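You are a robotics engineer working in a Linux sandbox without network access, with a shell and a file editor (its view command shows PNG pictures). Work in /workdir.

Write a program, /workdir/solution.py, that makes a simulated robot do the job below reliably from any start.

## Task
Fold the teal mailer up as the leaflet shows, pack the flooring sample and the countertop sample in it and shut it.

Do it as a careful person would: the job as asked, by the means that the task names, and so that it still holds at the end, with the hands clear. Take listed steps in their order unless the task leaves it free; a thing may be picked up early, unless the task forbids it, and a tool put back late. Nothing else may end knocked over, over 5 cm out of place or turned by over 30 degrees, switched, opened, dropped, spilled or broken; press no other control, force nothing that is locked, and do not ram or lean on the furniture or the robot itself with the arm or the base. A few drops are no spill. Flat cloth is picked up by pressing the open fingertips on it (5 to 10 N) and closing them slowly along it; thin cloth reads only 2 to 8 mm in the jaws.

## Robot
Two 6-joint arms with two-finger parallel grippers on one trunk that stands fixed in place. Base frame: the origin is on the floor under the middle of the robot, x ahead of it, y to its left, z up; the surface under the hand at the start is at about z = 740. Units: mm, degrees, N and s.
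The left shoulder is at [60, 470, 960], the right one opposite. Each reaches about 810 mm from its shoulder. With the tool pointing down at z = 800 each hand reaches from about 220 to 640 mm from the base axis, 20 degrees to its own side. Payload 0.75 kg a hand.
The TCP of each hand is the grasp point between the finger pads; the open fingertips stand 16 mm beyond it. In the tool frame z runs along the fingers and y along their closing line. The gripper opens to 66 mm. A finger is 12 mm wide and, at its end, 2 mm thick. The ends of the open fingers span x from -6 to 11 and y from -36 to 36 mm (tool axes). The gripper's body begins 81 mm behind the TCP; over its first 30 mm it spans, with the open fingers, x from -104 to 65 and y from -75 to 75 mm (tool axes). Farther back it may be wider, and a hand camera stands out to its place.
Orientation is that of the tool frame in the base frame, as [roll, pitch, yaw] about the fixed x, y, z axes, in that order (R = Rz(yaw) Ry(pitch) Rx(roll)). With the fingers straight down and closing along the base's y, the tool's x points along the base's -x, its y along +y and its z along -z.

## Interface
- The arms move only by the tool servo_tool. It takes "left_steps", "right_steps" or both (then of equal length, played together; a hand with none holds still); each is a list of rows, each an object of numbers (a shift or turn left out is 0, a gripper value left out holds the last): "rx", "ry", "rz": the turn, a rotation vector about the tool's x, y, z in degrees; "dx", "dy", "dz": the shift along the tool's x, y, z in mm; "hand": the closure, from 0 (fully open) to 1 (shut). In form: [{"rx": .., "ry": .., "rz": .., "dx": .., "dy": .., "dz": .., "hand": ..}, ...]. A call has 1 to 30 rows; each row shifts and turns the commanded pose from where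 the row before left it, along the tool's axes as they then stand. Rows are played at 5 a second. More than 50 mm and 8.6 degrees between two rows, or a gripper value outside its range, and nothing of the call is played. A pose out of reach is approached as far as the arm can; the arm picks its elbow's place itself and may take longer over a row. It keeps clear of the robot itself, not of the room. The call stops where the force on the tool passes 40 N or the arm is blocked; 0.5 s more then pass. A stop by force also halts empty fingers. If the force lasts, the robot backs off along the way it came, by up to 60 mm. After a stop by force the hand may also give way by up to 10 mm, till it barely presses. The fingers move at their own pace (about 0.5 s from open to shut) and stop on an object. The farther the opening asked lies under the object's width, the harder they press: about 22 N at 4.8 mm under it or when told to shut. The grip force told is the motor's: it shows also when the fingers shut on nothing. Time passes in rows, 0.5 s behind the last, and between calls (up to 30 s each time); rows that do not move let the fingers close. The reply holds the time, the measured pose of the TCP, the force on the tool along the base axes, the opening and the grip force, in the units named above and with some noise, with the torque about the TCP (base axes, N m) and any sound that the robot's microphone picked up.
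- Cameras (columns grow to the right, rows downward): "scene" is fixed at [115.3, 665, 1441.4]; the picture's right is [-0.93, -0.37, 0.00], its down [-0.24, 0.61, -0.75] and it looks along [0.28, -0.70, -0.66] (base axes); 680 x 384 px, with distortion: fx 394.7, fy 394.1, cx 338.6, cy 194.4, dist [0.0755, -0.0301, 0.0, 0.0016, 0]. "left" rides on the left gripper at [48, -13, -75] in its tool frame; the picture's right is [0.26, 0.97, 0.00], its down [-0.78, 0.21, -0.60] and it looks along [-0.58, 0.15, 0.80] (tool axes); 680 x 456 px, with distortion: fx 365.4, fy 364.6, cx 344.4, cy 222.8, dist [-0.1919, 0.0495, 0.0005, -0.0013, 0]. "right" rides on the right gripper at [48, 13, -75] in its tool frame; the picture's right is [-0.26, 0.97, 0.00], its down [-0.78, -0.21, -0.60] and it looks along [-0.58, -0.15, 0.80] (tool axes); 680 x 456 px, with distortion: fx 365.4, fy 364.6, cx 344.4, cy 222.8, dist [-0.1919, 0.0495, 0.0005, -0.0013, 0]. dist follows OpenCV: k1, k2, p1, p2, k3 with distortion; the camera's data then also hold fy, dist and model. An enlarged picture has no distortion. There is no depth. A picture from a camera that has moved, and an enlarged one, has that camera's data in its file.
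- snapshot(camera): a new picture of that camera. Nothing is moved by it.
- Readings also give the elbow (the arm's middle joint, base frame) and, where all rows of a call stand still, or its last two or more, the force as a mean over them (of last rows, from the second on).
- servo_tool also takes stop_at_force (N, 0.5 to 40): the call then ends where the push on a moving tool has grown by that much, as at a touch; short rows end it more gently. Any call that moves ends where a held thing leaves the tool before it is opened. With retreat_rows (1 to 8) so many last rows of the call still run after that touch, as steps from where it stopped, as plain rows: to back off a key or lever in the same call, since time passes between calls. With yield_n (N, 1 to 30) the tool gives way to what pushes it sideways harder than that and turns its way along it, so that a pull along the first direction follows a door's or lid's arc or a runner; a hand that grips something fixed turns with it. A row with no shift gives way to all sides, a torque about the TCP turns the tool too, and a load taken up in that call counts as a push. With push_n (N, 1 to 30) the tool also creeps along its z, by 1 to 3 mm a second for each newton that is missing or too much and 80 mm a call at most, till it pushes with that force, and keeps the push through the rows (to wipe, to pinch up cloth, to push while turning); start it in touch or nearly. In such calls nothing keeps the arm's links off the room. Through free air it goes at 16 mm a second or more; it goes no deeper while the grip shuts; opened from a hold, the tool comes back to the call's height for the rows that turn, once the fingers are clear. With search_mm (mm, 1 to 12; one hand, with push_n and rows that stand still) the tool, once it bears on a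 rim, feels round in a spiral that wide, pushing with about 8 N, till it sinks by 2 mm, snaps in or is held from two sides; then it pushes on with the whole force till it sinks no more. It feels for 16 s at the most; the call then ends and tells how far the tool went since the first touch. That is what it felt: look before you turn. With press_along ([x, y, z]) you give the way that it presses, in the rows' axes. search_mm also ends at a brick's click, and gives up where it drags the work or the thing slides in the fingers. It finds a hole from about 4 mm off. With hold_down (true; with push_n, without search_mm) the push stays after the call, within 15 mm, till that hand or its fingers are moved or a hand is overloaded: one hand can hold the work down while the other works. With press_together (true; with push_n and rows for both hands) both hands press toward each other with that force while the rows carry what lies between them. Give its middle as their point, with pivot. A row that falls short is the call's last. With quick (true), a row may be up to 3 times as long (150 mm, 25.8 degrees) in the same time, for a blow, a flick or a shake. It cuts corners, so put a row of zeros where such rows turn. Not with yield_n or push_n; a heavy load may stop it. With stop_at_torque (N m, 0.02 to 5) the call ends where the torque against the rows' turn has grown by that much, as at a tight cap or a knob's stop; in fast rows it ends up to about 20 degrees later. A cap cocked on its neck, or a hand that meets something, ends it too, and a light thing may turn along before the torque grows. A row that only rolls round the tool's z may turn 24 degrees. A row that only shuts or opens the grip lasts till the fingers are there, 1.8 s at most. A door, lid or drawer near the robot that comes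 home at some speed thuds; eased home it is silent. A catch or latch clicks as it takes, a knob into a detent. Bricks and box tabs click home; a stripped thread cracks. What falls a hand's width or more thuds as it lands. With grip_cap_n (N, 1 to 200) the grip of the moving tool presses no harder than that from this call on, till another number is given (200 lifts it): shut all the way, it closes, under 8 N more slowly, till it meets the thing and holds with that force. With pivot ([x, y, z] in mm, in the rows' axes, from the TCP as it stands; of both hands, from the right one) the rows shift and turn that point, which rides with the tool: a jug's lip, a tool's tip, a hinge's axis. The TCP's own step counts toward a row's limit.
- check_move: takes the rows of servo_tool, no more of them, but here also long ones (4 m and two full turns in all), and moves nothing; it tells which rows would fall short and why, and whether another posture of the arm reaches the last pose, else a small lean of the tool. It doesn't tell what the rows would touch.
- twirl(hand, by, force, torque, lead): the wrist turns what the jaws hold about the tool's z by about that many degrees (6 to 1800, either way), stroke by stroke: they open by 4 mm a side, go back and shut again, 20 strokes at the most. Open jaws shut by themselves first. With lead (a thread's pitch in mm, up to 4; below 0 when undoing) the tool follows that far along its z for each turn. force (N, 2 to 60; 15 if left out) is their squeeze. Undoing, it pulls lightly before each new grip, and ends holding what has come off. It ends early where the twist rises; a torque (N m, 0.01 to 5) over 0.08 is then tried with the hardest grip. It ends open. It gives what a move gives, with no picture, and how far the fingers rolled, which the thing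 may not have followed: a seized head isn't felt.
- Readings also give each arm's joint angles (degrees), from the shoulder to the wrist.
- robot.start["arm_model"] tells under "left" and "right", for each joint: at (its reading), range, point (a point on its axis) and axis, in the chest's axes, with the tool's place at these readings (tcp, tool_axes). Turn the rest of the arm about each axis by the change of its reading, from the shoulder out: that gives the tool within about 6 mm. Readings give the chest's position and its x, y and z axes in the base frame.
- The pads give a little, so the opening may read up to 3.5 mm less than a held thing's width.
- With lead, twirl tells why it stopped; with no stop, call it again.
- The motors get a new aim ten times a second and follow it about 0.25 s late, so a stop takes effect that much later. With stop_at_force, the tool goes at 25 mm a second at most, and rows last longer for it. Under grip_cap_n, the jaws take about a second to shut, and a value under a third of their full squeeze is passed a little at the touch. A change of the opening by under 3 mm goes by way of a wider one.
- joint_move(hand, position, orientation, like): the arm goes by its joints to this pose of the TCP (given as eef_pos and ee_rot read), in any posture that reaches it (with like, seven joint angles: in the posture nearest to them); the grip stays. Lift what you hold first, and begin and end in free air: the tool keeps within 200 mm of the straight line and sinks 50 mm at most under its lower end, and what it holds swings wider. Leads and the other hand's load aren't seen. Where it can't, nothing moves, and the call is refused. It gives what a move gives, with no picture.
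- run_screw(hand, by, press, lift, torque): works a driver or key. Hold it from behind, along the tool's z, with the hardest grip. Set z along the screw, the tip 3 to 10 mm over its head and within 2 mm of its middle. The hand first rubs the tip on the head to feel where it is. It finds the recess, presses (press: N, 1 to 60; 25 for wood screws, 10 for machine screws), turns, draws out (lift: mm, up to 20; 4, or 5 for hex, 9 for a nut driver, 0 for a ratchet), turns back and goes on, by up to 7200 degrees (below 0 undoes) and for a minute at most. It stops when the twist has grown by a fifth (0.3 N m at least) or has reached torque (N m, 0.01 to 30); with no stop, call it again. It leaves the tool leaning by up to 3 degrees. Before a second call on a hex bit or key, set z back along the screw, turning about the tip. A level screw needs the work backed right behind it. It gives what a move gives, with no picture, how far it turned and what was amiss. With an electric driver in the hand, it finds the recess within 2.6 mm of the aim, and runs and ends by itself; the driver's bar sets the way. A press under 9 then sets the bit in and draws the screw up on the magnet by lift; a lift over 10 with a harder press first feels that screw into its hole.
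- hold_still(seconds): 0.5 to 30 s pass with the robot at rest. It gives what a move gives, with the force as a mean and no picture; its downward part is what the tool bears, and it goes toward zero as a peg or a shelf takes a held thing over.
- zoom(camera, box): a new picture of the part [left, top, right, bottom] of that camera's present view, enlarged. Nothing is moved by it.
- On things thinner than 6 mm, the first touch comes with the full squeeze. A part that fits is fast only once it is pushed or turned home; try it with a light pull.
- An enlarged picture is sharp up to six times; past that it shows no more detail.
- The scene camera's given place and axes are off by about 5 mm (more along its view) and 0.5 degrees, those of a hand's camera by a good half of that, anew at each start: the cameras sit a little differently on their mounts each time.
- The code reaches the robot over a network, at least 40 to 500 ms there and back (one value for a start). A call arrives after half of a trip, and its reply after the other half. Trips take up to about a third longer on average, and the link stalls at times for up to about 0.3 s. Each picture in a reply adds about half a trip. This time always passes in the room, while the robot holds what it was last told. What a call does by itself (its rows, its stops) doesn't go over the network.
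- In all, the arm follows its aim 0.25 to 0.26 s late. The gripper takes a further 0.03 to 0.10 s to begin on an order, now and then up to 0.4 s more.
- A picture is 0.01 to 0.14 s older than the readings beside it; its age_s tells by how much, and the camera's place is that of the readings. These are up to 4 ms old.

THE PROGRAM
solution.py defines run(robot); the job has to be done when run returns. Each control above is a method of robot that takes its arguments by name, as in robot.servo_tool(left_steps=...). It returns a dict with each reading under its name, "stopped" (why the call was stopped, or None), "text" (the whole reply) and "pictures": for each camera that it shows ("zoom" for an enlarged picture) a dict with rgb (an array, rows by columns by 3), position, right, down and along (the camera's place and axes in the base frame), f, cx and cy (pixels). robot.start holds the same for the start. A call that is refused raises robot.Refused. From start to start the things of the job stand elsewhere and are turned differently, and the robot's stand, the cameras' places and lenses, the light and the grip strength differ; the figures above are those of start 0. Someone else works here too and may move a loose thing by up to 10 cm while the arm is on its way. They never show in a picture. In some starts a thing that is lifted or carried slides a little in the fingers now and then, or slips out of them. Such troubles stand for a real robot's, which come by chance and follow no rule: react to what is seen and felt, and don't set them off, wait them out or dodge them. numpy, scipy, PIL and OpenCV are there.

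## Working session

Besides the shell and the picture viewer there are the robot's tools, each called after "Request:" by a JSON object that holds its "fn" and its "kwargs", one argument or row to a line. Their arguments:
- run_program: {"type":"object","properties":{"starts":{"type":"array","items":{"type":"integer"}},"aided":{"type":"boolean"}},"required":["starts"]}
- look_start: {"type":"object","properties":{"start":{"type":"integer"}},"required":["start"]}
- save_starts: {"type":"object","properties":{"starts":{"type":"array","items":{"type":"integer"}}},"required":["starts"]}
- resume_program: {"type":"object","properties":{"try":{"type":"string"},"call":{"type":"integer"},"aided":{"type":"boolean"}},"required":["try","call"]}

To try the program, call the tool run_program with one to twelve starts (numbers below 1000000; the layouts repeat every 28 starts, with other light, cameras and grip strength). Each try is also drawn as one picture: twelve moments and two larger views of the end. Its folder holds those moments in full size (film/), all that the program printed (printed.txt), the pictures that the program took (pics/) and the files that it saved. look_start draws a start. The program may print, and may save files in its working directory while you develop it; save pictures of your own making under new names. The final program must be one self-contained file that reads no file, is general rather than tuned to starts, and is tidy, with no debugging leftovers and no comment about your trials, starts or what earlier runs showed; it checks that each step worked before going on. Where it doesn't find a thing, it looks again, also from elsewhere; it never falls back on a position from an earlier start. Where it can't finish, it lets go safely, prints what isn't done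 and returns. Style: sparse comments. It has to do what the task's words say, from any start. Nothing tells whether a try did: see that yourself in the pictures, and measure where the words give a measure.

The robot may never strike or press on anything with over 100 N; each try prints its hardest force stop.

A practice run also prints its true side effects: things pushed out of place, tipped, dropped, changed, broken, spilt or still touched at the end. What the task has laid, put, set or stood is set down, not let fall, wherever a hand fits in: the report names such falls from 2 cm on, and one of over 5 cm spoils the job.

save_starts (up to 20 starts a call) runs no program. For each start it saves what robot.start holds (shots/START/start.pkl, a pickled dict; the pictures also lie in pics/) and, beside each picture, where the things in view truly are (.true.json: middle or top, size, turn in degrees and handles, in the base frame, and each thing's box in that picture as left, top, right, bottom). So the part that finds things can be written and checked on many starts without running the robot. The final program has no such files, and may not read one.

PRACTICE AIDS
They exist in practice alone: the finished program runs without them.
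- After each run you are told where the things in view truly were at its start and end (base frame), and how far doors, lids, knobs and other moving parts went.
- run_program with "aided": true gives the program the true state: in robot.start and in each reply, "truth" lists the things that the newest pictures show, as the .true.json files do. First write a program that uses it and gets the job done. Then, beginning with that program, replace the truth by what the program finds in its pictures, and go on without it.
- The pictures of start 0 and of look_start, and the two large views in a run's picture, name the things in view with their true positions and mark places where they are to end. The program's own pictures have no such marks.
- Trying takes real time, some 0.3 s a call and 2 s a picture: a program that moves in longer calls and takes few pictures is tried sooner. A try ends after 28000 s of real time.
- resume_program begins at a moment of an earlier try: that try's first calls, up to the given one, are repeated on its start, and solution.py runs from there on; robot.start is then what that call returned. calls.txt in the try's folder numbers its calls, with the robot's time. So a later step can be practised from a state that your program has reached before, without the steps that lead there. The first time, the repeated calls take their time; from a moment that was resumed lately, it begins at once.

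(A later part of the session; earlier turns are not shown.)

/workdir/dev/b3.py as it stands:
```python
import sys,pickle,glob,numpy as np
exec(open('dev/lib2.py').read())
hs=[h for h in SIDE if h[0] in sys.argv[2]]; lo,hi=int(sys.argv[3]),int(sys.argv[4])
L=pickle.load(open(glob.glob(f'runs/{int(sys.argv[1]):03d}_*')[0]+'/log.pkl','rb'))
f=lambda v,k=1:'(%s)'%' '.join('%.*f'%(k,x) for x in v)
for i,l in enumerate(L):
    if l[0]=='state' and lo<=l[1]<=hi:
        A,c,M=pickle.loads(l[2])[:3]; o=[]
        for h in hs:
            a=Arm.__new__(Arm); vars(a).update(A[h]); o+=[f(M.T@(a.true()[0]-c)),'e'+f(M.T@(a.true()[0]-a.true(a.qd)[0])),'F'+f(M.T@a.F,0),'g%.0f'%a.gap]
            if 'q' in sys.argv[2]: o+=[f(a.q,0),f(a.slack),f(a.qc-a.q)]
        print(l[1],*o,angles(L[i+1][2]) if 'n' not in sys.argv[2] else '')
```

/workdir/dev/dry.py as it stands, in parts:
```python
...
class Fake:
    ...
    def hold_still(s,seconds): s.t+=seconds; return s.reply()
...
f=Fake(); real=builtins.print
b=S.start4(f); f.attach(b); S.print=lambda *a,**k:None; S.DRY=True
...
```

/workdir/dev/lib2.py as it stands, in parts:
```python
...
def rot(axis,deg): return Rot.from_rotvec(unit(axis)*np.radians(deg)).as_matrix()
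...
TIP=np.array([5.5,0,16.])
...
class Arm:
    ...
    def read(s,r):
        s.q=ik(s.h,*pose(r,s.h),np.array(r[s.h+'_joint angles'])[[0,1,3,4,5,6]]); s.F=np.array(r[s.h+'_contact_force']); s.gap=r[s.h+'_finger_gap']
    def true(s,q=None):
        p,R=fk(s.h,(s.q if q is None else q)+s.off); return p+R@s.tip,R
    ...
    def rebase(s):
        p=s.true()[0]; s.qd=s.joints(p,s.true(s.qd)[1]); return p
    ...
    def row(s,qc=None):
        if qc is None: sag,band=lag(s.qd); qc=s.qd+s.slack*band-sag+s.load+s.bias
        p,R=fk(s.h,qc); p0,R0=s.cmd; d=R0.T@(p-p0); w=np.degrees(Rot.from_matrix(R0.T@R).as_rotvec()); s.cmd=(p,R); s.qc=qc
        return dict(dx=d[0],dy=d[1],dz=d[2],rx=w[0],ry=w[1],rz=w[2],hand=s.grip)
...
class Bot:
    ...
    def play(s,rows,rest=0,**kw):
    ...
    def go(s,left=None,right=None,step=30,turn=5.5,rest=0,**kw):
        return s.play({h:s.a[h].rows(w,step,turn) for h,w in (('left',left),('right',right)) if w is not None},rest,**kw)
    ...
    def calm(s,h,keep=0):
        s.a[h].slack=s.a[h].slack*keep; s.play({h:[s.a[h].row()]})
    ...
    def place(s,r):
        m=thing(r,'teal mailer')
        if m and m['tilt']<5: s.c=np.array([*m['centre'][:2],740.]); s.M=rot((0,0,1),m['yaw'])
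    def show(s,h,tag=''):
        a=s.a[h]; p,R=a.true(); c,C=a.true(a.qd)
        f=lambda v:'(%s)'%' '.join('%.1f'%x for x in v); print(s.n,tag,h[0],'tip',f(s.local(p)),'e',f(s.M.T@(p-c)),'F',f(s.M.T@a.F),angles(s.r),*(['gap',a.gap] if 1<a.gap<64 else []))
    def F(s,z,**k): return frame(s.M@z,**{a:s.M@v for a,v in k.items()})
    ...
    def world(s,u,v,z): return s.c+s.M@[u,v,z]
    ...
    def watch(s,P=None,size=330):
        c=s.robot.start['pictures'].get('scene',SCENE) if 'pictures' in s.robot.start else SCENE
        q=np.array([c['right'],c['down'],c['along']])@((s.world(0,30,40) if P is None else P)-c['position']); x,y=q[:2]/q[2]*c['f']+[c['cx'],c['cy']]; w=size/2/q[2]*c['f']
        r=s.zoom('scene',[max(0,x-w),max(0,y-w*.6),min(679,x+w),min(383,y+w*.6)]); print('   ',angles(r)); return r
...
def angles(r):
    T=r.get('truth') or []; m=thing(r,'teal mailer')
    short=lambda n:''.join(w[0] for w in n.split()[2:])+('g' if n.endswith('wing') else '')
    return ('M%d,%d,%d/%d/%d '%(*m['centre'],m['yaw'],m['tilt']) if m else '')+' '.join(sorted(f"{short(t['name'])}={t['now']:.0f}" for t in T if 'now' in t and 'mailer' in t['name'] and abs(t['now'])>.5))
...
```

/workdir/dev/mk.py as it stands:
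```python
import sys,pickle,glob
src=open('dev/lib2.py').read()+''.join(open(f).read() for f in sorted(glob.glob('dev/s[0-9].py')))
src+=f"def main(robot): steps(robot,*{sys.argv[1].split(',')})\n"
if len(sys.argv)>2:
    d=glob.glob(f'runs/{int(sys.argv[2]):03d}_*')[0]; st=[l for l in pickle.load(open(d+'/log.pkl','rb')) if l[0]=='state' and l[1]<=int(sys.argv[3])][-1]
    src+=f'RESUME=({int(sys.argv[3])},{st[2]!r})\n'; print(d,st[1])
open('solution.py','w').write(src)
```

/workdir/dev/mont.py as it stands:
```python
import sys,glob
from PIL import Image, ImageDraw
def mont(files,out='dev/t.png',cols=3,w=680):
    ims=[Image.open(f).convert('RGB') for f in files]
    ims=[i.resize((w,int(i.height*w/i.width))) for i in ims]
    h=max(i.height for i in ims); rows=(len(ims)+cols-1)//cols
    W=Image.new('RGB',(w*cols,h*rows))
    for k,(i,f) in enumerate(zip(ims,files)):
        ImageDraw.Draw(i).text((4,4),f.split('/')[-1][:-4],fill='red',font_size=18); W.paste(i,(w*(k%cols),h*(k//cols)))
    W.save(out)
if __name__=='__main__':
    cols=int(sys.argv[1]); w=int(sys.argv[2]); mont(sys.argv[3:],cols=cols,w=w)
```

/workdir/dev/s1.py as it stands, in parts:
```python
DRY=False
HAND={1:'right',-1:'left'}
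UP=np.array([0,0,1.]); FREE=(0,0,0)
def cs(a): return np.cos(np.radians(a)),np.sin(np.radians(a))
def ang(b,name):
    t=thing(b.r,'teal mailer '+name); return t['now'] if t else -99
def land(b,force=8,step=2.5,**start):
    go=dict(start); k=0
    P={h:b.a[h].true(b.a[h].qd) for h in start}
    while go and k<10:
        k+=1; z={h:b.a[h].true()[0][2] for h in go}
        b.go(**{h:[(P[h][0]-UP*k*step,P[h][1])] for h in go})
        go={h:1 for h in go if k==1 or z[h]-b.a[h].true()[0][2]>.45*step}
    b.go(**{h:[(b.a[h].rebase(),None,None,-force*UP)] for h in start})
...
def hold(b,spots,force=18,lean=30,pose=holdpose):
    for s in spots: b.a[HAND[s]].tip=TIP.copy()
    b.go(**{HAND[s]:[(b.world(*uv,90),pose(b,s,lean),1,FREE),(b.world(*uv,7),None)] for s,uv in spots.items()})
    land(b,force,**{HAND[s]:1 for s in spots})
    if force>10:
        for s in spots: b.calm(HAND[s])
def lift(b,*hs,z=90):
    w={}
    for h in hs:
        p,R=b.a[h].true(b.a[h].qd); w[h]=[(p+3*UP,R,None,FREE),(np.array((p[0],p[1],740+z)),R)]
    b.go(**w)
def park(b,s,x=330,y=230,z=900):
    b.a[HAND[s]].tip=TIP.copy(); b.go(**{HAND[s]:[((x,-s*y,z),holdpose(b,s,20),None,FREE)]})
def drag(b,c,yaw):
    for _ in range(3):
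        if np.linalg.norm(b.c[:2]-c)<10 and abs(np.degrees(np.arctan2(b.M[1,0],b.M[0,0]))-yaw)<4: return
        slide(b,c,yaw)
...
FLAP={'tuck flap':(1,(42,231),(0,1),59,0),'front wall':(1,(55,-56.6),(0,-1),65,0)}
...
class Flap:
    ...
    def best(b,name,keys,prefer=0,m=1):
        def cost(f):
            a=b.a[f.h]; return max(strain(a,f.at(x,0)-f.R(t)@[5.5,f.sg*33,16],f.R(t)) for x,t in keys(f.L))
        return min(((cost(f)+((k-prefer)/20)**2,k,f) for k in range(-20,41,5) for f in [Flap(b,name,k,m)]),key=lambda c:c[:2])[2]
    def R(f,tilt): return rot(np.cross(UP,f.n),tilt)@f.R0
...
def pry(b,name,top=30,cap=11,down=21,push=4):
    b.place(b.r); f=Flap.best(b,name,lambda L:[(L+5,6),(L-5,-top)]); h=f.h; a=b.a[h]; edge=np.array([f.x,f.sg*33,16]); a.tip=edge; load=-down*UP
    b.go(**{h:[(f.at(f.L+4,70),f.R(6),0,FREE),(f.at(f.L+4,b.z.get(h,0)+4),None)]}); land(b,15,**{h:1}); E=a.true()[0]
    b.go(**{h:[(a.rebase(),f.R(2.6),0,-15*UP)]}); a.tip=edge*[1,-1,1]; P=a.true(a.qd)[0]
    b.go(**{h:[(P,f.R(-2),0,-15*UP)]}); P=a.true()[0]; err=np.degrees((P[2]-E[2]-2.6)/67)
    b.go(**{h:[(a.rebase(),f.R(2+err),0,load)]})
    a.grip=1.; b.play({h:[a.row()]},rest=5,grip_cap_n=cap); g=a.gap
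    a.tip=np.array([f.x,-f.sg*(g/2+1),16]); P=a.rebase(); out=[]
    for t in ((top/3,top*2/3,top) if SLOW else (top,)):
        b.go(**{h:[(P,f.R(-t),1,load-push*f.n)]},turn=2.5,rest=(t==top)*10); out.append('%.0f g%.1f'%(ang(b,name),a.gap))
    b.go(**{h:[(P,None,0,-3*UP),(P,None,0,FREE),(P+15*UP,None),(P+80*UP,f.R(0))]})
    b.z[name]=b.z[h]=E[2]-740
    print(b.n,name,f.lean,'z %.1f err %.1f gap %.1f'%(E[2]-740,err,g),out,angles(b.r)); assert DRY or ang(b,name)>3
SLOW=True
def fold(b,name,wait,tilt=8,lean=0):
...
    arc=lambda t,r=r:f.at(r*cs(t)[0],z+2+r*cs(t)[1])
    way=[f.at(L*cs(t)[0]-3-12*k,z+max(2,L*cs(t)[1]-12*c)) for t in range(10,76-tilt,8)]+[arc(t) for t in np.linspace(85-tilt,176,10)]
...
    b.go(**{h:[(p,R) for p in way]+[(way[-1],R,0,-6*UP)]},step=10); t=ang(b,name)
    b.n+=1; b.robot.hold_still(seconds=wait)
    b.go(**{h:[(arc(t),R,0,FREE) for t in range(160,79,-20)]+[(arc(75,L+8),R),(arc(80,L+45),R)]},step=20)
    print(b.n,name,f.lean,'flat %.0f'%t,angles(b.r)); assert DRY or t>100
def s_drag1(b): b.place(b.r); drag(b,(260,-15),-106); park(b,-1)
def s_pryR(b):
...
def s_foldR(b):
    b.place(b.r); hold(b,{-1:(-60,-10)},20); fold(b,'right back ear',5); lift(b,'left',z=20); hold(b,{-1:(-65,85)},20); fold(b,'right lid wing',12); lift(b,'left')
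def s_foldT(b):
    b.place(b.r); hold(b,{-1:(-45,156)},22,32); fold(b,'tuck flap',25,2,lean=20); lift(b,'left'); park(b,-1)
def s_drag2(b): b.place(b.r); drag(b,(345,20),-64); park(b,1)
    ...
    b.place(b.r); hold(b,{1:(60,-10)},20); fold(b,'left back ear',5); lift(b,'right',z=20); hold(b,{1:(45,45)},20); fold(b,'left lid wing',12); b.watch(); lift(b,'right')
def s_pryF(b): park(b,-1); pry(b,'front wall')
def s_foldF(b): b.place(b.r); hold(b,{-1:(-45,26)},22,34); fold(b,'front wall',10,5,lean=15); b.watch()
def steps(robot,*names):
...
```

Request:
{"fn": "run_program", "kwargs": {
  "starts": [4],
  "aided": true
}}

```text
start 4: the program ran to its end; ended at 374 s after 168 calls; force stops 0; side effects: none; picture: runs/032_start4/film.png
truly, at the start (base frame, mm): teal mailer middle [339.0, 38.0, 741.0], turned -89.0 degrees; flooring sample middle [428.0, -337.0, 748.0], turned 99.0 degrees; teal mailer inside top [343.0, 38.0, 743.0], turned -89.0 degrees; countertop sample middle [332.0, 350.0, 748.0], turned 54.0 degrees; teal mailer left back ear middle [425.0, 155.0, 741.0], turned to 0.0 degrees (shut 90.0, open 0.0); teal mailer left wall top middle [337.0, 200.0, 741.0], turned to 0.0 degrees (shut 90.0, open 0.0); teal mailer left inner wall middle [336.0, 235.0, 741.0], turned to 0.0 degrees (shut 90.0, open 0.0); teal mailer left outer wall middle [337.0, 164.0, 741.0], turned to -0.0 degrees (shut 90.0, open 0.0); teal mailer left lid wing middle [514.0, 147.0, 741.0], turned to 0.0 degrees (shut 90.0, open 0.0); teal mailer right wall top middle [341.0, -124.0, 741.0], turned to 0.0 degrees (shut 90.0, open 0.0); teal mailer back wall middle [428.0, 40.0, 741.0], turned to -0.0 degrees (shut 90.0, open 0.0); teal mailer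 right outer wall middle [341.0, -88.0, 741.0], turned to -0.0 degrees (shut 90.0, open 0.0); teal mailer right inner wall middle [342.0, -159.0, 741.0], turned to 0.0 degrees (shut 90.0, open 0.0); teal mailer left front ear middle [250.0, 152.0, 741.0], turned to -0.0 degrees (shut 90.0, open 0.0); teal mailer lid middle [515.0, 41.0, 741.0], turned to -0.0 degrees (shut 90.0, open 0.0); teal mailer right front ear middle [253.0, -78.0, 741.0], turned to -0.0 degrees (shut 90.0, open 0.0)
truly, at the end (base frame, mm): teal mailer middle [364.0, 19.0, 742.0], turned -69.0 degrees; flooring sample middle [428.0, -337.0, 748.0], turned 99.0 degrees; teal mailer inside top [368.0, 20.0, 743.0], turned -69.0 degrees; countertop sample middle [332.0, 350.0, 748.0], turned 54.0 degrees; teal mailer front wall middle [282.0, -13.0, 743.0], turned to 2.4 degrees (shut 90.0, open 0.0); teal mailer right front ear middle [324.0, -120.0, 743.0], turned to 0.5 degrees (shut 90.0, open 0.0); teal mailer right outer wall middle [410.0, -99.0, 742.0], turned to 0.1 degrees (shut 90.0, open 0.0); teal mailer right wall top middle [423.0, -132.0, 742.0], turned to 0.3 degrees (shut 90.0, open 0.0); teal mailer left inner wall middle [293.0, 203.0, 742.0], turned to -0.2 degrees (shut 90.0, open 0.0); teal mailer left wall top middle [306.0, 170.0, 742.0], turned to 0.0 degrees (shut 90.0, open 0.0); teal mailer left front ear middle [241.0, 94.0, 743.0], turned to 0.6 degrees (shut 90.0, open 0.0); teal mailer right inner wall middle [436.0, -165.0, 742.0], turned to -0.1 degrees (shut 90.0, open 0.0); teal mailer left outer wall middle [319.0, 136.0, 742.0], turned to 0.2 degrees (shut 90.0, open 0.0); teal mailer left back ear middle [415.0, 130.0, 767.0], turned to 101.4 degrees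 (shut 90.0, open 0.0); teal mailer right back ear middle [477.0, -28.0, 767.0], turned to 101.4 degrees (shut 90.0, open 0.0); teal mailer back wall middle [447.0, 51.0, 742.0], turned to -0.5 degrees (shut 90.0, open 0.0)
truly, parts that move: teal mailer left back ear turns from 90 (shut) to 0 (open) degrees: 0 at the start, 0 to 172 on the way, 101.4 at the end; teal mailer left wall top turns from 90 (shut) to 0 (open) degrees: 0 at the start, 0 to 0.7 on the way, 0 at the end; teal mailer left inner wall turns from 90 (shut) to 0 (open) degrees: 0 at the start, -0.2 to 0 on the way, -0.2 at the end; teal mailer left outer wall turns from 90 (shut) to 0 (open) degrees: -0 at the start, -0.1 to 0.2 on the way, 0.2 at the end; teal mailer left lid wing turns from 90 (shut) to 0 (open) degrees: 0 at the start, 0 to 172 on the way, 103.5 at the end; teal mailer right wall top turns from 90 (shut) to 0 (open) degrees: 0 at the start, 0 to 0.8 on the way, 0.3 at the end; teal mailer back wall turns from 90 (shut) to 0 (open) degrees: -0 at the start, -0.7 to 0.1 on the way, -0.5 at the end; teal mailer right outer wall turns from 90 (shut) to 0 (open) degrees: -0 at the start, -0 to 0.2 on the way, 0.1 at the end
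== drag1 from call 0
7 drag M283,-9,742/-101/0 lwt=1
15 drag M268,-14,742/-105/0 lwt=1
== pryT from call 16
30 tuck flap 15 z -5.3 err 0.3 gap 58.9 ['12 g57.2', '22 g56.3', '32 g55.6'] M267,-13,742/-106/0 lwt=1 tf=12
== foldT from call 30
42 tuck flap 20 flat 172 M267,-9,742/-108/0 lwt=1 tf=104
== pryR from call 44
56 right lid wing 15 z -3.7 err -0.5 gap 58.7 ['12 g57.4', '23 g56.5', '32 g53.6'] M269,-6,742/-107/0 rlwg=12 tf=104
68 right back ear 0 z -2.9 err -0.3 gap 60.2 ['14 g58.9', '26 g58.0', '38 g57.1'] M270,-4,742/-106/0 rbe=15 rlwg=12 tf=104
== foldR from call 68
77 right back ear 0 flat 172 M271,-4,741/-106/0 rbe=102 rlwg=12
88 right lid wing 0 flat 172 M274,-7,742/-105/0 rbe=102 rlwg=104 tf=104
== drag2 from call 89
96 drag M347,16,742/-71/0 rbe=101 rlwg=103 rwt=1
104 drag M348,20,742/-65/0 rbe=101 rlwg=103 rwt=1
== pryL from call 105
118 left lid wing 30 z -1.0 err 0.0 gap 58.0 ['13 g56.9', '23 g56.6', '33 g53.3'] M353,15,742/-66/0 llwg=12 rlwg=103 rwt=1 tf=103
130 left back ear 15 z -0.3 err -0.1 gap 64.8 ['16 g63.2', '28 g62.3', '41 g60.5'] M355,12,742/-66/0 lbe=17 llwg=12 rbe=101 tf=103
== foldL from call 130
141 left back ear 0 flat 172 M357,13,741/-67/0 lbe=102 llwg=12 rbe=101 rwt=1
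153 left lid wing 15 flat 172 M358,13,741/-67/0 lbe=102 llwg=104 rbe=102 rlwg=103 rwt=1 tf=103
    M358,13,741/-67/0 lbe=102 llwg=104 rbe=102 rlwg=103 rwt=1 tf=103
== pryF from call 155
168 front wall 10 z -3.3 err -0.1 gap 58.2 ['12 g56.4', '0 g37.1', '2 g0.0'] M364,19,742/-69/0 fw=2 lbe=101 lfe=1 rbe=101
FAIL AssertionError() [('steps', 267), ('s_pryF', 263), ('pry', 239)]
real 350
```

```bash
cd /workdir
cat > dev/s9.py <<'E'
def s_t(b):
    name='front wall'; park(b,-1); FLAP[name]=(1,(0,-56.6),(0,-1),57,0); pry(b,name)
E
python3 dev/mk.py t,foldF 32 155; python3 dev/dry.py t
```

```text
runs/032_start4 155
t calls 155 168 15s rlow=30@168
```

Request:
{"fn": "resume_program", "kwargs": {
  "try": "runs/032_start4",
  "call": 155,
  "aided": true
}}

```text
start 4: the simulator could not run this start; take another
```

```bash
cd /workdir; ls runs | tail -3; sed -n 150,158p runs/032_start4/calls.txt | cut -c1-120
```

```text
031_start4
032_start4
033_start4
150 321.4 s servo_tool
151 326.1 s servo_tool
152 338.8 s hold_still
153 341.4 s servo_tool
154 341.6 s zoom
155 343.2 s servo_tool
156 345.3 s servo_tool
157 350.9 s servo_tool
158 351.8 s servo_tool
```

Request:
{"fn": "resume_program", "kwargs": {
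  "try": "runs/032_start4",
  "call": 155,
  "aided": true
}}

```text
start 4: the program ran to its end; ended at 370 s after 13 calls; force stops 0; side effects: none; picture: runs/034_start4/film.png
truly, at the start (base frame, mm): teal mailer middle [339.0, 38.0, 741.0], turned -89.0 degrees; flooring sample middle [428.0, -337.0, 748.0], turned 99.0 degrees; teal mailer inside top [343.0, 38.0, 743.0], turned -89.0 degrees; countertop sample middle [332.0, 350.0, 748.0], turned 54.0 degrees; teal mailer left back ear middle [425.0, 155.0, 741.0], turned to 0.0 degrees (shut 90.0, open 0.0); teal mailer left wall top middle [337.0, 200.0, 741.0], turned to 0.0 degrees (shut 90.0, open 0.0); teal mailer left inner wall middle [336.0, 235.0, 741.0], turned to 0.0 degrees (shut 90.0, open 0.0); teal mailer left outer wall middle [337.0, 164.0, 741.0], turned to -0.0 degrees (shut 90.0, open 0.0); teal mailer left lid wing middle [514.0, 147.0, 741.0], turned to 0.0 degrees (shut 90.0, open 0.0); teal mailer right wall top middle [341.0, -124.0, 741.0], turned to 0.0 degrees (shut 90.0, open 0.0); teal mailer back wall middle [428.0, 40.0, 741.0], turned to -0.0 degrees (shut 90.0, open 0.0); teal mailer right outer wall middle [341.0, -88.0, 741.0], turned to -0.0 degrees (shut 90.0, open 0.0); teal mailer right inner wall middle [342.0, -159.0, 741.0], turned to 0.0 degrees (shut 90.0, open 0.0); teal mailer left front ear middle [250.0, 152.0, 741.0], turned to -0.0 degrees (shut 90.0, open 0.0); teal mailer lid middle [515.0, 41.0, 741.0], turned to -0.0 degrees (shut 90.0, open 0.0); teal mailer right front ear middle [253.0, -78.0, 741.0], turned to -0.0 degrees (shut 90.0, open 0.0)
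truly, at the end (base frame, mm): teal mailer middle [362.0, 19.0, 742.0], turned -65.0 degrees; flooring sample middle [428.0, -337.0, 748.0], turned 99.0 degrees; teal mailer inside top [366.0, 21.0, 743.0], turned -65.0 degrees; countertop sample middle [332.0, 350.0, 748.0], turned 54.0 degrees; teal mailer front wall middle [281.0, -18.0, 742.0], turned to 0.0 degrees (shut 90.0, open 0.0); teal mailer right front ear middle [331.0, -122.0, 742.0], turned to 0.6 degrees (shut 90.0, open 0.0); teal mailer left front ear middle [234.0, 87.0, 742.0], turned to 0.9 degrees (shut 90.0, open 0.0); teal mailer right outer wall middle [415.0, -95.0, 742.0], turned to 0.2 degrees (shut 90.0, open 0.0); teal mailer left inner wall middle [279.0, 198.0, 742.0], turned to -0.1 degrees (shut 90.0, open 0.0); teal mailer left outer wall middle [309.0, 133.0, 742.0], turned to 0.1 degrees (shut 90.0, open 0.0); teal mailer left wall top middle [294.0, 166.0, 742.0], turned to 0.1 degrees (shut 90.0, open 0.0); teal mailer left back ear middle [406.0, 133.0, 766.0], turned to 101.3 degrees (shut 90.0, open 0.0); teal mailer back wall middle [443.0, 56.0, 742.0], turned to 0.0 degrees (shut 90.0, open 0.0); teal mailer right wall top middle [430.0, -128.0, 742.0], turned to 0.1 degrees (shut 90.0, open 0.0); teal mailer right back ear middle [477.0, -21.0, 766.0], turned to 101.3 degrees (shut 90.0, open 0.0); teal mailer left lid wing middle [490.0, 163.0, 765.0], turned to 103.1 degrees (shut 90.0, open 0.0)
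truly, parts that move: teal mailer left back ear turns from 90 (shut) to 0 (open) degrees: 0 at the start, 0 to 172 on the way, 101.3 at the end; teal mailer left wall top turns from 90 (shut) to 0 (open) degrees: 0 at the start, 0 to 0.7 on the way, 0.1 at the end; teal mailer left inner wall turns from 90 (shut) to 0 (open) degrees: 0 at the start, -0.1 to 0 on the way, -0.1 at the end; teal mailer left outer wall turns from 90 (shut) to 0 (open) degrees: -0 at the start, -0.1 to 0.2 on the way, 0.1 at the end; teal mailer left lid wing turns from 90 (shut) to 0 (open) degrees: 0 at the start, 0 to 172 on the way, 103.1 at the end; teal mailer right wall top turns from 90 (shut) to 0 (open) degrees: 0 at the start, 0 to 0.6 on the way, 0.1 at the end; teal mailer back wall turns from 90 (shut) to 0 (open) degrees: -0 at the start, -0.1 to 0.1 on the way, 0 at the end; teal mailer right outer wall turns from 90 (shut) to 0 (open) degrees: -0 at the start, -0 to 0.2 on the way, 0.2 at the end
== t from call 155
168 front wall 25 z -3.7 err -0.0 gap 49.9 ['0 g25.3', '0 g0.3', '0 g0.3'] M362,19,742/-65/0 lbe=101 lfe=1 llwg=103 rbe=101 rfe=1
FAIL AssertionError() [('steps', 267), ('s_t', 270), ('pry', 239)]
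real 49
```

```bash
cd /workdir; python3 - <<'E'
s=open('dev/s1.py').read()
s=s.replace("land(b,15,**{h:1}); E=a.true()[0]\n","land(b,3,**{h:1}); E=a.true(a.qd)[0]-8*f.n\n    b.go(**{h:[(E,None,0,-3*UP),(E,None,0,-15*UP)]},step=3); E=a.true()[0]\n")
open('dev/s1.py','w').write(s)
E
cat > dev/s9.py <<'E'
def s_t(b):
    name='front wall'; park(b,-1); pry(b,name,cap=12,down=22,push=8)
E
python3 dev/mk.py t,foldF 32 155; python3 dev/dry.py t
```

```text
runs/032_start4 155
t calls 155 169 16s 
```

Request:
{"fn": "resume_program", "kwargs": {
  "try": "runs/032_start4",
  "call": 155,
  "aided": true
}}

```text
start 4: the program ran to its end; ended at 373 s after 14 calls; force stops 0; side effects: none; picture: runs/035_start4/film.png
truly, at the start (base frame, mm): teal mailer middle [339.0, 38.0, 741.0], turned -89.0 degrees; flooring sample middle [428.0, -337.0, 748.0], turned 99.0 degrees; teal mailer inside top [343.0, 38.0, 743.0], turned -89.0 degrees; countertop sample middle [332.0, 350.0, 748.0], turned 54.0 degrees; teal mailer left back ear middle [425.0, 155.0, 741.0], turned to 0.0 degrees (shut 90.0, open 0.0); teal mailer left wall top middle [337.0, 200.0, 741.0], turned to 0.0 degrees (shut 90.0, open 0.0); teal mailer left inner wall middle [336.0, 235.0, 741.0], turned to 0.0 degrees (shut 90.0, open 0.0); teal mailer left outer wall middle [337.0, 164.0, 741.0], turned to -0.0 degrees (shut 90.0, open 0.0); teal mailer left lid wing middle [514.0, 147.0, 741.0], turned to 0.0 degrees (shut 90.0, open 0.0); teal mailer right wall top middle [341.0, -124.0, 741.0], turned to 0.0 degrees (shut 90.0, open 0.0); teal mailer back wall middle [428.0, 40.0, 741.0], turned to -0.0 degrees (shut 90.0, open 0.0); teal mailer right outer wall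 middle [341.0, -88.0, 741.0], turned to -0.0 degrees (shut 90.0, open 0.0); teal mailer right inner wall middle [342.0, -159.0, 741.0], turned to 0.0 degrees (shut 90.0, open 0.0); teal mailer left front ear middle [250.0, 152.0, 741.0], turned to -0.0 degrees (shut 90.0, open 0.0); teal mailer lid middle [515.0, 41.0, 741.0], turned to -0.0 degrees (shut 90.0, open 0.0); teal mailer right front ear middle [253.0, -78.0, 741.0], turned to -0.0 degrees (shut 90.0, open 0.0)
truly, at the end (base frame, mm): teal mailer middle [361.0, 16.0, 742.0], turned -66.0 degrees; flooring sample middle [428.0, -337.0, 748.0], turned 99.0 degrees; teal mailer inside top [365.0, 18.0, 743.0], turned -66.0 degrees; countertop sample middle [332.0, 350.0, 748.0], turned 54.0 degrees; teal mailer front wall middle [280.0, -19.0, 742.0], turned to 0.0 degrees (shut 90.0, open 0.0); teal mailer right front ear middle [327.0, -124.0, 742.0], turned to 0.4 degrees (shut 90.0, open 0.0); teal mailer right outer wall middle [412.0, -99.0, 742.0], turned to 0.0 degrees (shut 90.0, open 0.0); teal mailer right wall top middle [426.0, -132.0, 742.0], turned to 0.3 degrees (shut 90.0, open 0.0); teal mailer left inner wall middle [282.0, 197.0, 742.0], turned to -0.2 degrees (shut 90.0, open 0.0); teal mailer left front ear middle [235.0, 86.0, 742.0], turned to 0.8 degrees (shut 90.0, open 0.0); teal mailer left wall top middle [296.0, 164.0, 742.0], turned to 0.0 degrees (shut 90.0, open 0.0); teal mailer left back ear middle [407.0, 129.0, 766.0], turned to 101.4 degrees (shut 90.0, open 0.0); teal mailer right inner wall middle [440.0, -164.0, 742.0], turned to -0.1 degrees (shut 90.0, open 0.0); teal mailer right back ear middle [475.0, -26.0, 766.0], turned to 101.3 degrees (shut 90.0, open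 0.0); teal mailer left outer wall middle [310.0, 132.0, 742.0], turned to 0.1 degrees (shut 90.0, open 0.0); teal mailer back wall middle [443.0, 52.0, 742.0], turned to -0.1 degrees (shut 90.0, open 0.0)
truly, parts that move: teal mailer left back ear turns from 90 (shut) to 0 (open) degrees: 0 at the start, 0 to 101.6 on the way, 101.4 at the end; teal mailer left wall top turns from 90 (shut) to 0 (open) degrees: 0 at the start, 0 to 0.4 on the way, 0 at the end; teal mailer left inner wall turns from 90 (shut) to 0 (open) degrees: 0 at the start, -0.2 to 0 on the way, -0.2 at the end; teal mailer left outer wall turns from 90 (shut) to 0 (open) degrees: -0 at the start, -0 to 0.2 on the way, 0.1 at the end; teal mailer left lid wing turns from 90 (shut) to 0 (open) degrees: 0 at the start, 0 to 103.5 on the way, 103.1 at the end; teal mailer right wall top turns from 90 (shut) to 0 (open) degrees: 0 at the start, 0 to 0.4 on the way, 0.3 at the end; teal mailer back wall turns from 90 (shut) to 0 (open) degrees: -0 at the start, -0.1 to -0 on the way, -0.1 at the end; teal mailer right outer wall turns from 90 (shut) to 0 (open) degrees: -0 at the start, -0 to 0.1 on the way, 0 at the end
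== t from call 155
169 front wall 10 z -3.5 err -0.1 gap 57.3 ['11 g56.4', '0 g19.7', '0 g0.0'] M361,16,742/-66/0 lbe=101 lfe=1 llwg=103 rbe=101
FAIL AssertionError() [('steps', 268), ('s_t', 271), ('pry', 240)]
real 46
```

```bash
cd /workdir; python3 dev/b3.py 35 r 158 168 | cut -c1-110;  python3 dev/b3.py 32 r 124 129 | cut -c1-110; python3 dev/b3.py 32 r 23 29 | cut -c1-110
```

```text
158 (53.7 -126.3 -3.1) e(-1.3 -0.7 -1.7) F(2 -1 6) g66 M356,11,741/-66/0 lbe=102 llwg=104 rbe=102
159 (53.8 -126.2 -3.3) e(-1.2 -0.6 0.6) F(4 -4 10) g66 M356,11,741/-66/0 lbe=102 llwg=104 rbe=102
160 (53.7 -126.2 -3.3) e(-0.0 0.1 0.0) F(4 -3 15) g66 M356,11,741/-66/0 lbe=102 llwg=104 rbe=102
161 (53.2 -124.3 -3.5) e(-0.6 -6.1 -0.2) F(1 -7 24) g66 M356,11,741/-66/0 lbe=102 llwg=104 rbe=102
162 (53.8 -124.3 -3.5) e(0.6 -0.0 0.1) F(7 -11 20) g66 M356,11,741/-66/0 lbe=102 llwg=104 rbe=102
163 (53.1 -58.2 -1.0) e(-0.1 0.2 -0.5) F(6 -9 18) g65 M356,11,741/-66/0 lbe=102 llwg=104 rbe=102
164 (52.8 -58.4 -0.8) e(-0.3 -0.2 0.2) F(-3 7 11) g66 M356,11,741/-66/0 lbe=102 llwg=104 rbe=102
165 (52.7 -59.6 -0.5) e(-0.4 -1.4 0.5) F(-2 6 10) g57 M355,10,742/-66/0 lbe=102 llwg=104 rbe=102
166 (52.3 -58.6 0.1) e(-0.4 4.4 0.8) F(6 -14 22) g56 M359,13,741/-66/0 fw=11 lbe=102 llwg=103 rbe=102
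167 (56.8 -54.0 -7.0) e(4.0 9.0 -6.4) F(0 2 9) g20 M351,5,742/-67/0 lbe=102 llwg=103 rbe=102
168 (60.3 -59.2 -15.4) e(7.5 3.8 -14.7) F(4 -10 7) g0 M343,-2,742/-68/0 lbe=102 llwg=103 rbe=101
124 (214.7 -121.8 160.0) e(0.2 -1.2 -0.0) F(-0 2 -2) g0 M354,14,742/-66/0 lbe=5 llwg=12 rbe=101 rlwg=103 tf=10
125 (214.7 -121.8 160.1) e(0.2 -1.2 0.1) F(0 3 -2) g0 M354,14,742/-66/0 lbe=1 llwg=12 rbe=101 rlwg=103 tf=103
126 (214.7 -121.7 160.6) e(0.3 -1.0 0.6) F(-1 2 -3) g0 M354,14,742/-66/0 lbe=1 llwg=12 rbe=101 rlwg=103 tf=103
127 (214.7 -121.7 160.7) e(0.3 -1.0 0.7) F(0 2 -0) g0 M354,13,742/-66/0 lbe=16 llwg=12 rbe=101 rlwg=103 tf=103
128 (214.8 -121.6 160.8) e(0.3 -0.9 0.8) F(0 1 -2) g0 M354,13,742/-66/0 lbe=28 llwg=12 rbe=101 rlwg=103 tf=103
129 (214.8 -121.6 161.0) e(0.3 -0.9 1.0) F(0 1 -1) g0 M354,13,742/-66/0 lbe=41 llwg=12 rbe=101 rlwg=103 tf=103
23 (43.1 294.5 -5.1) e(0.1 -0.1 0.2) F(-13 10 5) g66 M268,-14,742/-105/0 lwt=1
24 (43.4 228.4 -2.4) e(0.4 -0.2 -0.1) F(-9 8 5) g66 M268,-14,742/-105/0 lwt=1
25 (44.5 227.8 -3.0) e(1.1 -0.6 -0.6) F(13 -12 22) g66 M267,-14,741/-105/0 lwt=1
26 (44.5 230.8 -2.9) e(1.0 2.4 -0.5) F(3 -2 23) g59 M271,-16,742/-105/0 lwt=1
27 (44.5 232.9 -2.5) e(0.1 -0.4 0.5) F(-9 10 9) g57 M270,-14,742/-105/0 lwt=1 tf=12
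28 (44.4 233.1 -2.6) e(-0.1 -0.3 0.4) F(-8 8 11) g56 M270,-14,742/-106/0 lwt=1 tf=22
29 (43.8 233.7 -1.8) e(-0.7 0.3 1.2) F(-7 7 10) g56 M270,-14,742/-106/0 lwt=1 tf=32
```

```bash
cd /workdir
python3 - <<'E'
s=open('dev/s1.py').read()
s=s.replace("land(b,3,**{h:1}); E=a.true(a.qd)[0]-8*f.n\n    b.go(**{h:[(E,None,0,-3*UP),(E,None,0,-15*UP)]},step=3); E=a.true()[0]\n","land(b,15,**{h:1}); E=a.true()[0]\n")
s=s.replace("""    a.grip=1.; b.play({h:[a.row()]},rest=5,grip_cap_n=cap); g=a.gap
""","""    P=a.true(a.qd)[0]; b.go(**{h:[(P-f.n*(k+2),None,k/33,load-push*f.n) for k in range(8)]+[(P-f.n*9,None,1)]},rest=2,grip_cap_n=cap); g=a.gap; b.show(h,'shut')
""")
open('dev/s1.py','w').write(s)
E
cat > dev/s9.py <<'E'
def s_t(b):
    name='front wall'; park(b,-1); pry(b,name,cap=12,down=22,push=6)
E
python3 dev/mk.py t,foldF 32 155; python3 dev/dry.py t
```

```text
runs/032_start4 155
t calls 155 168 17s 
```

Request:
{"fn": "resume_program", "kwargs": {
  "try": "runs/032_start4",
  "call": 155,
  "aided": true
}}

```text
start 4: the program ran to its end; ended at 407 s after 25 calls; force stops 0; side effects: mailer is still touched; mailer left back ear is still touched; picture: runs/036_start4/film.png
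truly, at the start (base frame, mm): teal mailer middle [339.0, 38.0, 741.0], turned -89.0 degrees; flooring sample middle [428.0, -337.0, 748.0], turned 99.0 degrees; teal mailer inside top [343.0, 38.0, 743.0], turned -89.0 degrees; countertop sample middle [332.0, 350.0, 748.0], turned 54.0 degrees; teal mailer left back ear middle [425.0, 155.0, 741.0], turned to 0.0 degrees (shut 90.0, open 0.0); teal mailer left wall top middle [337.0, 200.0, 741.0], turned to 0.0 degrees (shut 90.0, open 0.0); teal mailer left inner wall middle [336.0, 235.0, 741.0], turned to 0.0 degrees (shut 90.0, open 0.0); teal mailer left outer wall middle [337.0, 164.0, 741.0], turned to -0.0 degrees (shut 90.0, open 0.0); teal mailer left lid wing middle [514.0, 147.0, 741.0], turned to 0.0 degrees (shut 90.0, open 0.0); teal mailer right wall top middle [341.0, -124.0, 741.0], turned to 0.0 degrees (shut 90.0, open 0.0); teal mailer back wall middle [428.0, 40.0, 741.0], turned to -0.0 degrees (shut 90.0, open 0.0); teal mailer right outer wall middle [341.0, -88.0, 741.0], turned to -0.0 degrees (shut 90.0, open 0.0); teal mailer right inner wall middle [342.0, -159.0, 741.0], turned to 0.0 degrees (shut 90.0, open 0.0); teal mailer left front ear middle [250.0, 152.0, 741.0], turned to -0.0 degrees (shut 90.0, open 0.0); teal mailer lid middle [515.0, 41.0, 741.0], turned to -0.0 degrees (shut 90.0, open 0.0); teal mailer right front ear middle [253.0, -78.0, 741.0], turned to -0.0 degrees (shut 90.0, open 0.0)
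truly, at the end (base frame, mm): teal mailer middle [392.0, 19.0, 741.0], turned -65.0 degrees; flooring sample middle [428.0, -337.0, 748.0], turned 99.0 degrees; teal mailer inside top [396.0, 20.0, 743.0], turned -65.0 degrees; countertop sample middle [332.0, 350.0, 748.0], turned 54.0 degrees; teal mailer left outer wall middle [339.0, 133.0, 742.0], turned to 0.6 degrees (shut 90.0, open 0.0); teal mailer back wall middle [473.0, 56.0, 742.0], turned to 0.4 degrees (shut 90.0, open 0.0); teal mailer front wall middle [344.0, -4.0, 774.0], turned to 95.2 degrees (shut 90.0, open 0.0); teal mailer right front ear middle [374.0, -109.0, 774.0], turned to -42.0 degrees (shut 90.0, open 0.0); teal mailer left front ear middle [283.0, 88.0, 774.0], turned to -42.0 degrees (shut 90.0, open 0.0); teal mailer left lid wing middle [520.0, 163.0, 765.0], turned to 102.9 degrees (shut 90.0, open 0.0); teal mailer right back ear middle [507.0, -22.0, 766.0], turned to 101.2 degrees (shut 90.0, open 0.0); teal mailer right outer wall middle [445.0, -96.0, 742.0], turned to 0.7 degrees (shut 90.0, open 0.0); teal mailer lid middle [552.0, 93.0, 742.0], turned to -0.6 degrees (shut 90.0, open 0.0); teal mailer right wall top middle [460.0, -128.0, 742.0], turned to -0.1 degrees (shut 90.0, open 0.0); teal mailer right lid wing middle [585.0, 24.0, 765.0], turned to 102.8 degrees (shut 90.0, open 0.0); teal mailer right inner wall middle [475.0, -160.0, 743.0], turned to -0.2 degrees (shut 90.0, open 0.0)
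truly, parts that move: teal mailer left back ear turns from 90 (shut) to 0 (open) degrees: 0 at the start, 0 to 110.6 on the way, 110.6 at the end; teal mailer left wall top turns from 90 (shut) to 0 (open) degrees: 0 at the start, 0 to 0.4 on the way, 0.2 at the end; teal mailer left inner wall turns from 90 (shut) to 0 (open) degrees: 0 at the start, -0.1 to 0.1 on the way, 0 at the end; teal mailer left outer wall turns from 90 (shut) to 0 (open) degrees: -0 at the start, -0 to 0.7 on the way, 0.6 at the end; teal mailer left lid wing turns from 90 (shut) to 0 (open) degrees: 0 at the start, 0 to 103.5 on the way, 102.9 at the end; teal mailer right wall top turns from 90 (shut) to 0 (open) degrees: 0 at the start, -0.1 to 0.4 on the way, -0.1 at the end; teal mailer back wall turns from 90 (shut) to 0 (open) degrees: -0 at the start, -0.6 to 0.4 on the way, 0.4 at the end; teal mailer right outer wall turns from 90 (shut) to 0 (open) degrees: -0 at the start, -0 to 0.8 on the way, 0.7 at the end
== t from call 155
164 shut r tip (52.1 -50.7 -0.9) e (-1.2 0.7 -0.1) F (4.1 -12.3 22.0) M361,15,742/-66/0 lbe=102 llwg=103 rbe=102 gap 58.5
168 front wall 10 z -3.5 err 0.1 gap 58.5 ['11 g58.5', '21 g58.5', '7 g2.1'] M370,19,742/-69/0 bw=-1 fw=7 lbe=101 lfe=1 llwg=103 rbe=101
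== foldF from call 168
179 front wall 15 flat 148 M392,19,741/-65/0 fw=95 l=-1 lbe=111 lfe=-42 llwg=103 low=1 rbe=101 rfe=-42 row=1
    M392,19,741/-65/0 fw=95 l=-1 lbe=111 lfe=-42 llwg=103 low=1 rbe=101 rfe=-42 row=1
== end 180
real 133
```

```bash
cd /workdir; python3 dev/b3.py 36 lr 174 180 | cut -c1-220; ls runs/036_start4/pics runs/036_start4/film; python3 dev/mont.py 2 700 runs/036_start4/pics/*zoom.png $(ls runs/036_start4/film/* | sed -n 10,12p)
```

```text
174 (-39.2 28.5 3.1) e(0.0 0.2 -0.3) F(-4 -3 14) g0 (56.5 -66.8 79.0) e(-0.8 -0.2 -0.0) F(-4 6 -3) g66 M380,14,741/-70/0 fw=7 lbe=108 lfe=1 llwg=103 rbe=101
176 (-47.7 20.2 3.0) e(0.1 0.3 -0.4) F(-4 -3 16) g0 (55.2 -127.1 0.2) e(0.2 1.5 0.6) F(-2 2 2) g66 M380,14,741/-70/0 fw=7 lbe=108 lfe=1 llwg=103 rbe=101
177 (-50.3 26.1 3.0) e(-2.5 6.2 -0.4) F(-4 1 15) g0 (50.1 0.1 22.4) e(-4.9 3.9 20.2) F(5 -10 26) g66 M392,19,741/-65/0 fw=148 lbe=110 lfe=-29 low=1 rbe=101 rfe=-29 row=1
179 (-49.8 25.5 2.9) e(-2.0 5.6 -0.5) F(-5 1 18) g0 (54.5 -75.4 107.1) e(-0.5 0.3 0.2) F(0 -1 -5) g66 M392,19,741/-65/0 fw=95 l=-1 lbe=111 lfe=-42 llwg=103 low=1 rbe=101 rfe=-42 row=1
runs/036_start4/film:
00_339s.png
01_339s.png
02_361s.png
03_361s.png
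04_361s.png
05_386s.png
06_386s.png
07_407s.png
08_407s.png
09_407s.png
10_407s.png
11_407s.png

runs/036_start4/pics:
218_zoom.json
218_zoom.png
```

View /workdir/dev/t.png

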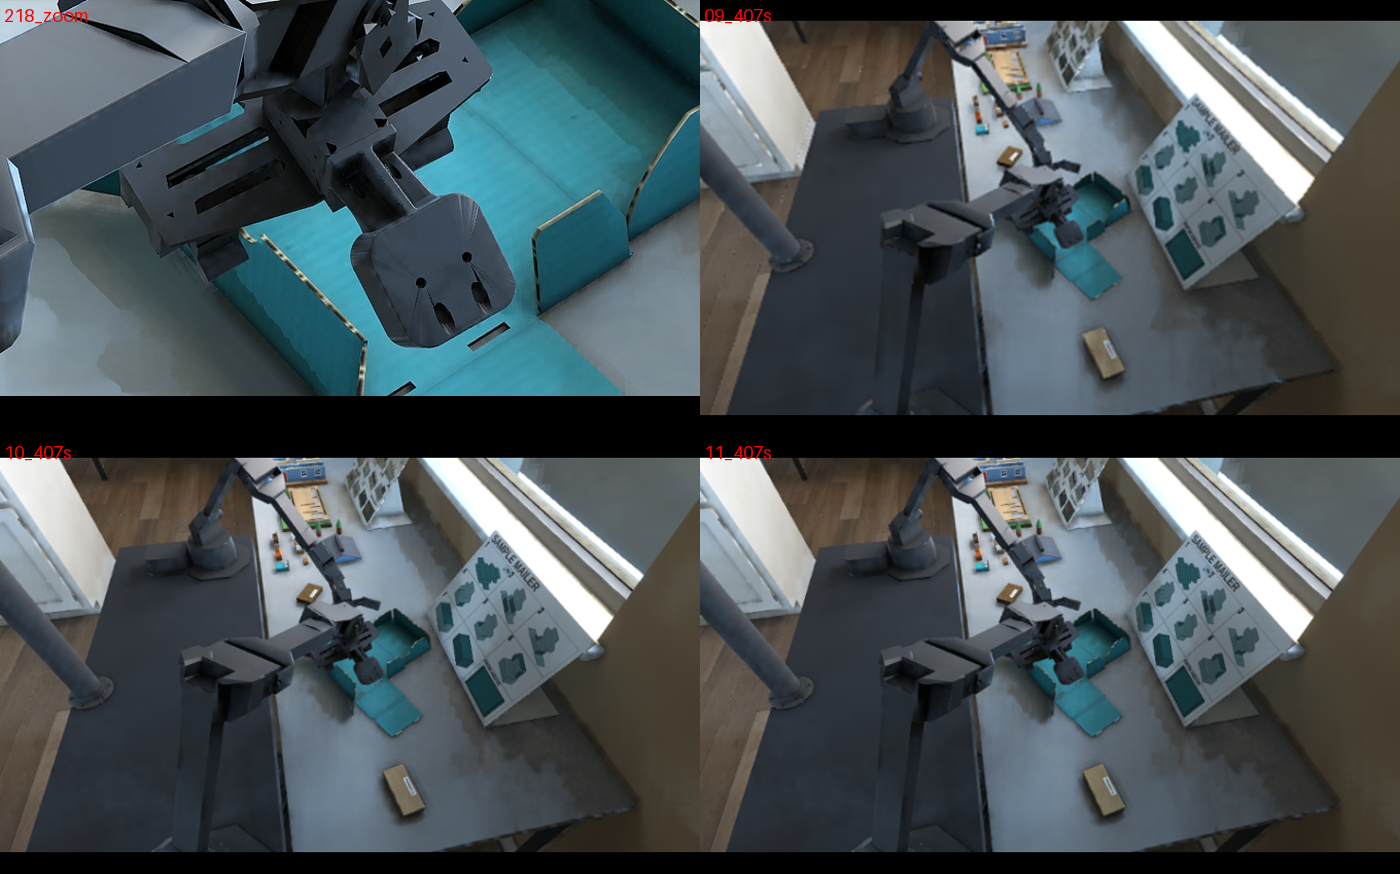

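```bash
cd /workdir
python3 - <<'E'
s=open('dev/s1.py').read()
a=s.index('def fold('); e=s.index('def s_drag1')
s=s[:a]+'''def crease(length,t,r): return .074*length*(min(t,12)+.38*max(0,t-12))/r
CREASE={'tuck flap':154,'front wall':180,'left lid wing':109,'right lid wing':109,'left back ear':60,'right back ear':60}
def fold(b,name,wait,tilt=8,lean=0,end=176):
    b.place(b.r); f=Flap.best(b,name,lambda L:[(L+6,tilt),(12-L,tilt)],lean,-1 if lean else 1); h=f.h; a=b.a[h]; a.tip=np.array([f.x,f.sg*33,16]); L=f.L; z=b.z[name]; R=f.R(tilt); c,k=cs(tilt); r=L-12
    arc=lambda t,r=r:f.at(r*cs(t)[0],z+2+r*cs(t)[1])
    push=lambda t:crease(CREASE[name],t,r)*(UP*cs(t)[0]-f.n*cs(t)[1])
    way=[(f.at(L*cs(t)[0]-3-12*k,z+max(2,L*cs(t)[1]-12*c)),R,0,-f.n*crease(CREASE[name],t,r)*(t>10)) for t in range(10,76-tilt,8)]+[(arc(t),R,0,push(t)) for t in np.linspace(85-tilt,end,10)]
    b.go(**{h:[(f.at(L+7,80),R,0,FREE),(f.at(L+7,z+3),R)]})
    b.go(**{h:way},step=10); t=ang(b,name); b.show(h,'flat')
    b.n+=1; b.r=b.robot.hold_still(seconds=wait); t1=ang(b,name)
    b.go(**{h:[(arc(t),R,0,push(t)*max(0,t-110)/70) for t in range(end-16,79,-15)]+[(arc(75,L+8),R,0,FREE),(arc(80,L+45),R)]},step=20)
    print(b.n,name,f.lean,'flat %.0f %.0f'%(t,t1),angles(b.r)); assert DRY or t>100
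'''+s[e:]
s=s.replace("def s_pryF(b): park(b,-1); pry(b,'front wall')","def s_pryF(b): park(b,-1); pry(b,'front wall',22,12,23,6)")
s=s.replace("hold(b,{-1:(-45,26)},22,34); fold(b,'front wall',10,5,lean=15); b.watch()","hold(b,{-1:(-45,22)},30,32,leaning); fold(b,'front wall',8,5,lean=15,end=146); lift(b,'left')")
s=s.replace("b.show(h,'shut')","pass").replace("'tuck flap',25,2","'tuck flap',8,2").replace("wing',12)","wing',8)")
open('dev/s1.py','w').write(s)
E
cat > dev/s2.py <<'E'
def s_drag3(b): b.place(b.r); drag(b,(335,0),-90)
def grip(b,h,value,cap=200,rest=3):
    b.a[h].grip=float(value); b.play({h:[b.a[h].row()]},rest=rest,grip_cap_n=cap)
def across(b,s,lean,tilt=0):
    c,k=cs(lean); return rot(b.M[:,0],tilt)@b.F((-s*k,0,-c),x=(-s,0,0))
def wallhold(b,s,u,tilt=5):
    h=HAND[s]; a=b.a[h]; a.tip=TIP.copy(); R=across(b,s,28,tilt); c,k=cs(tilt); P=b.world(u,-56.6-42*k,b.z[h]+42*c)
    b.go(**{h:[(P+60*UP-R[:,2]*30,R,.35,FREE),(P-R[:,2]*35,R),(P,R)]}); grip(b,h,1)
    b.go(**{h:[(a.rebase(),None,1,-16*UP)]}); b.calm(h); b.show(h,'wall')
def letgo(b,h,value=.4,far=60):
    a=b.a[h]; p,R=a.true(a.qd); b.go(**{h:[(p,R,None,FREE),(p,R,value),(p,R),(p,R),(p-R[:,2]*far,R)]})
def frontear(b,s):
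    b.place(b.r); h=HAND[s]; a=b.a[h]; a.tip=TIP.copy(); R=across(b,s,15,4); r=35; z=b.z[h]+28
    def at(t,gap=None,dz=0):
        u,v=r*np.array(cs(t)); gap=max(0,v+10) if gap is None else gap
        return b.world(s*(90+u),-59+v-gap/2,z+dz),R,1-gap/66
    b.go(**{h:[(*at(-70,0,70),FREE),at(-70)]})
    for ts in ((-55,-40,-25,-10,5,20,35,50),(60,75,90,105),(120,130,140)):
        b.go(**{h:[(*at(t),crease(60,max(0,t),r)*(b.M@[-s*cs(t)[1],cs(t)[0],0])*(t<125)) for t in ts]},step=12); b.show(h,'ear')
    b.go(**{h:[at(150,20),at(162,10),(at(180,0)[0]+b.M@[0,1.5,0],R,1)]},rest=25); b.show(h,'pinch')
    b.go(**{h:[at(160,18),at(140),at(120),at(100),at(85),at(85,None,70)]},step=15); b.show(h,'done')
def s_earR(b): b.place(b.r); wallhold(b,-1,-45); frontear(b,1); letgo(b,'left'); b.watch()
def s_earL(b): b.place(b.r); park(b,-1); wallhold(b,1,40); frontear(b,-1); letgo(b,'right'); b.watch()
E
S=pryF,foldF,drag3,earR,earL; python3 dev/mk.py $S 32 155; python3 dev/dry.py $S
```

```text
runs/032_start4 155
pryF calls 155 168 15s 
foldF calls 168 181 25s lq5=10@173 hands=25@169
drag3 calls 181 189 7s 
earR calls 189 201 21s lplate=15@200 rplate=16@195
earL calls 201 214 22s lplate=15@208 rplate=15@213 rq5=15@203
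```

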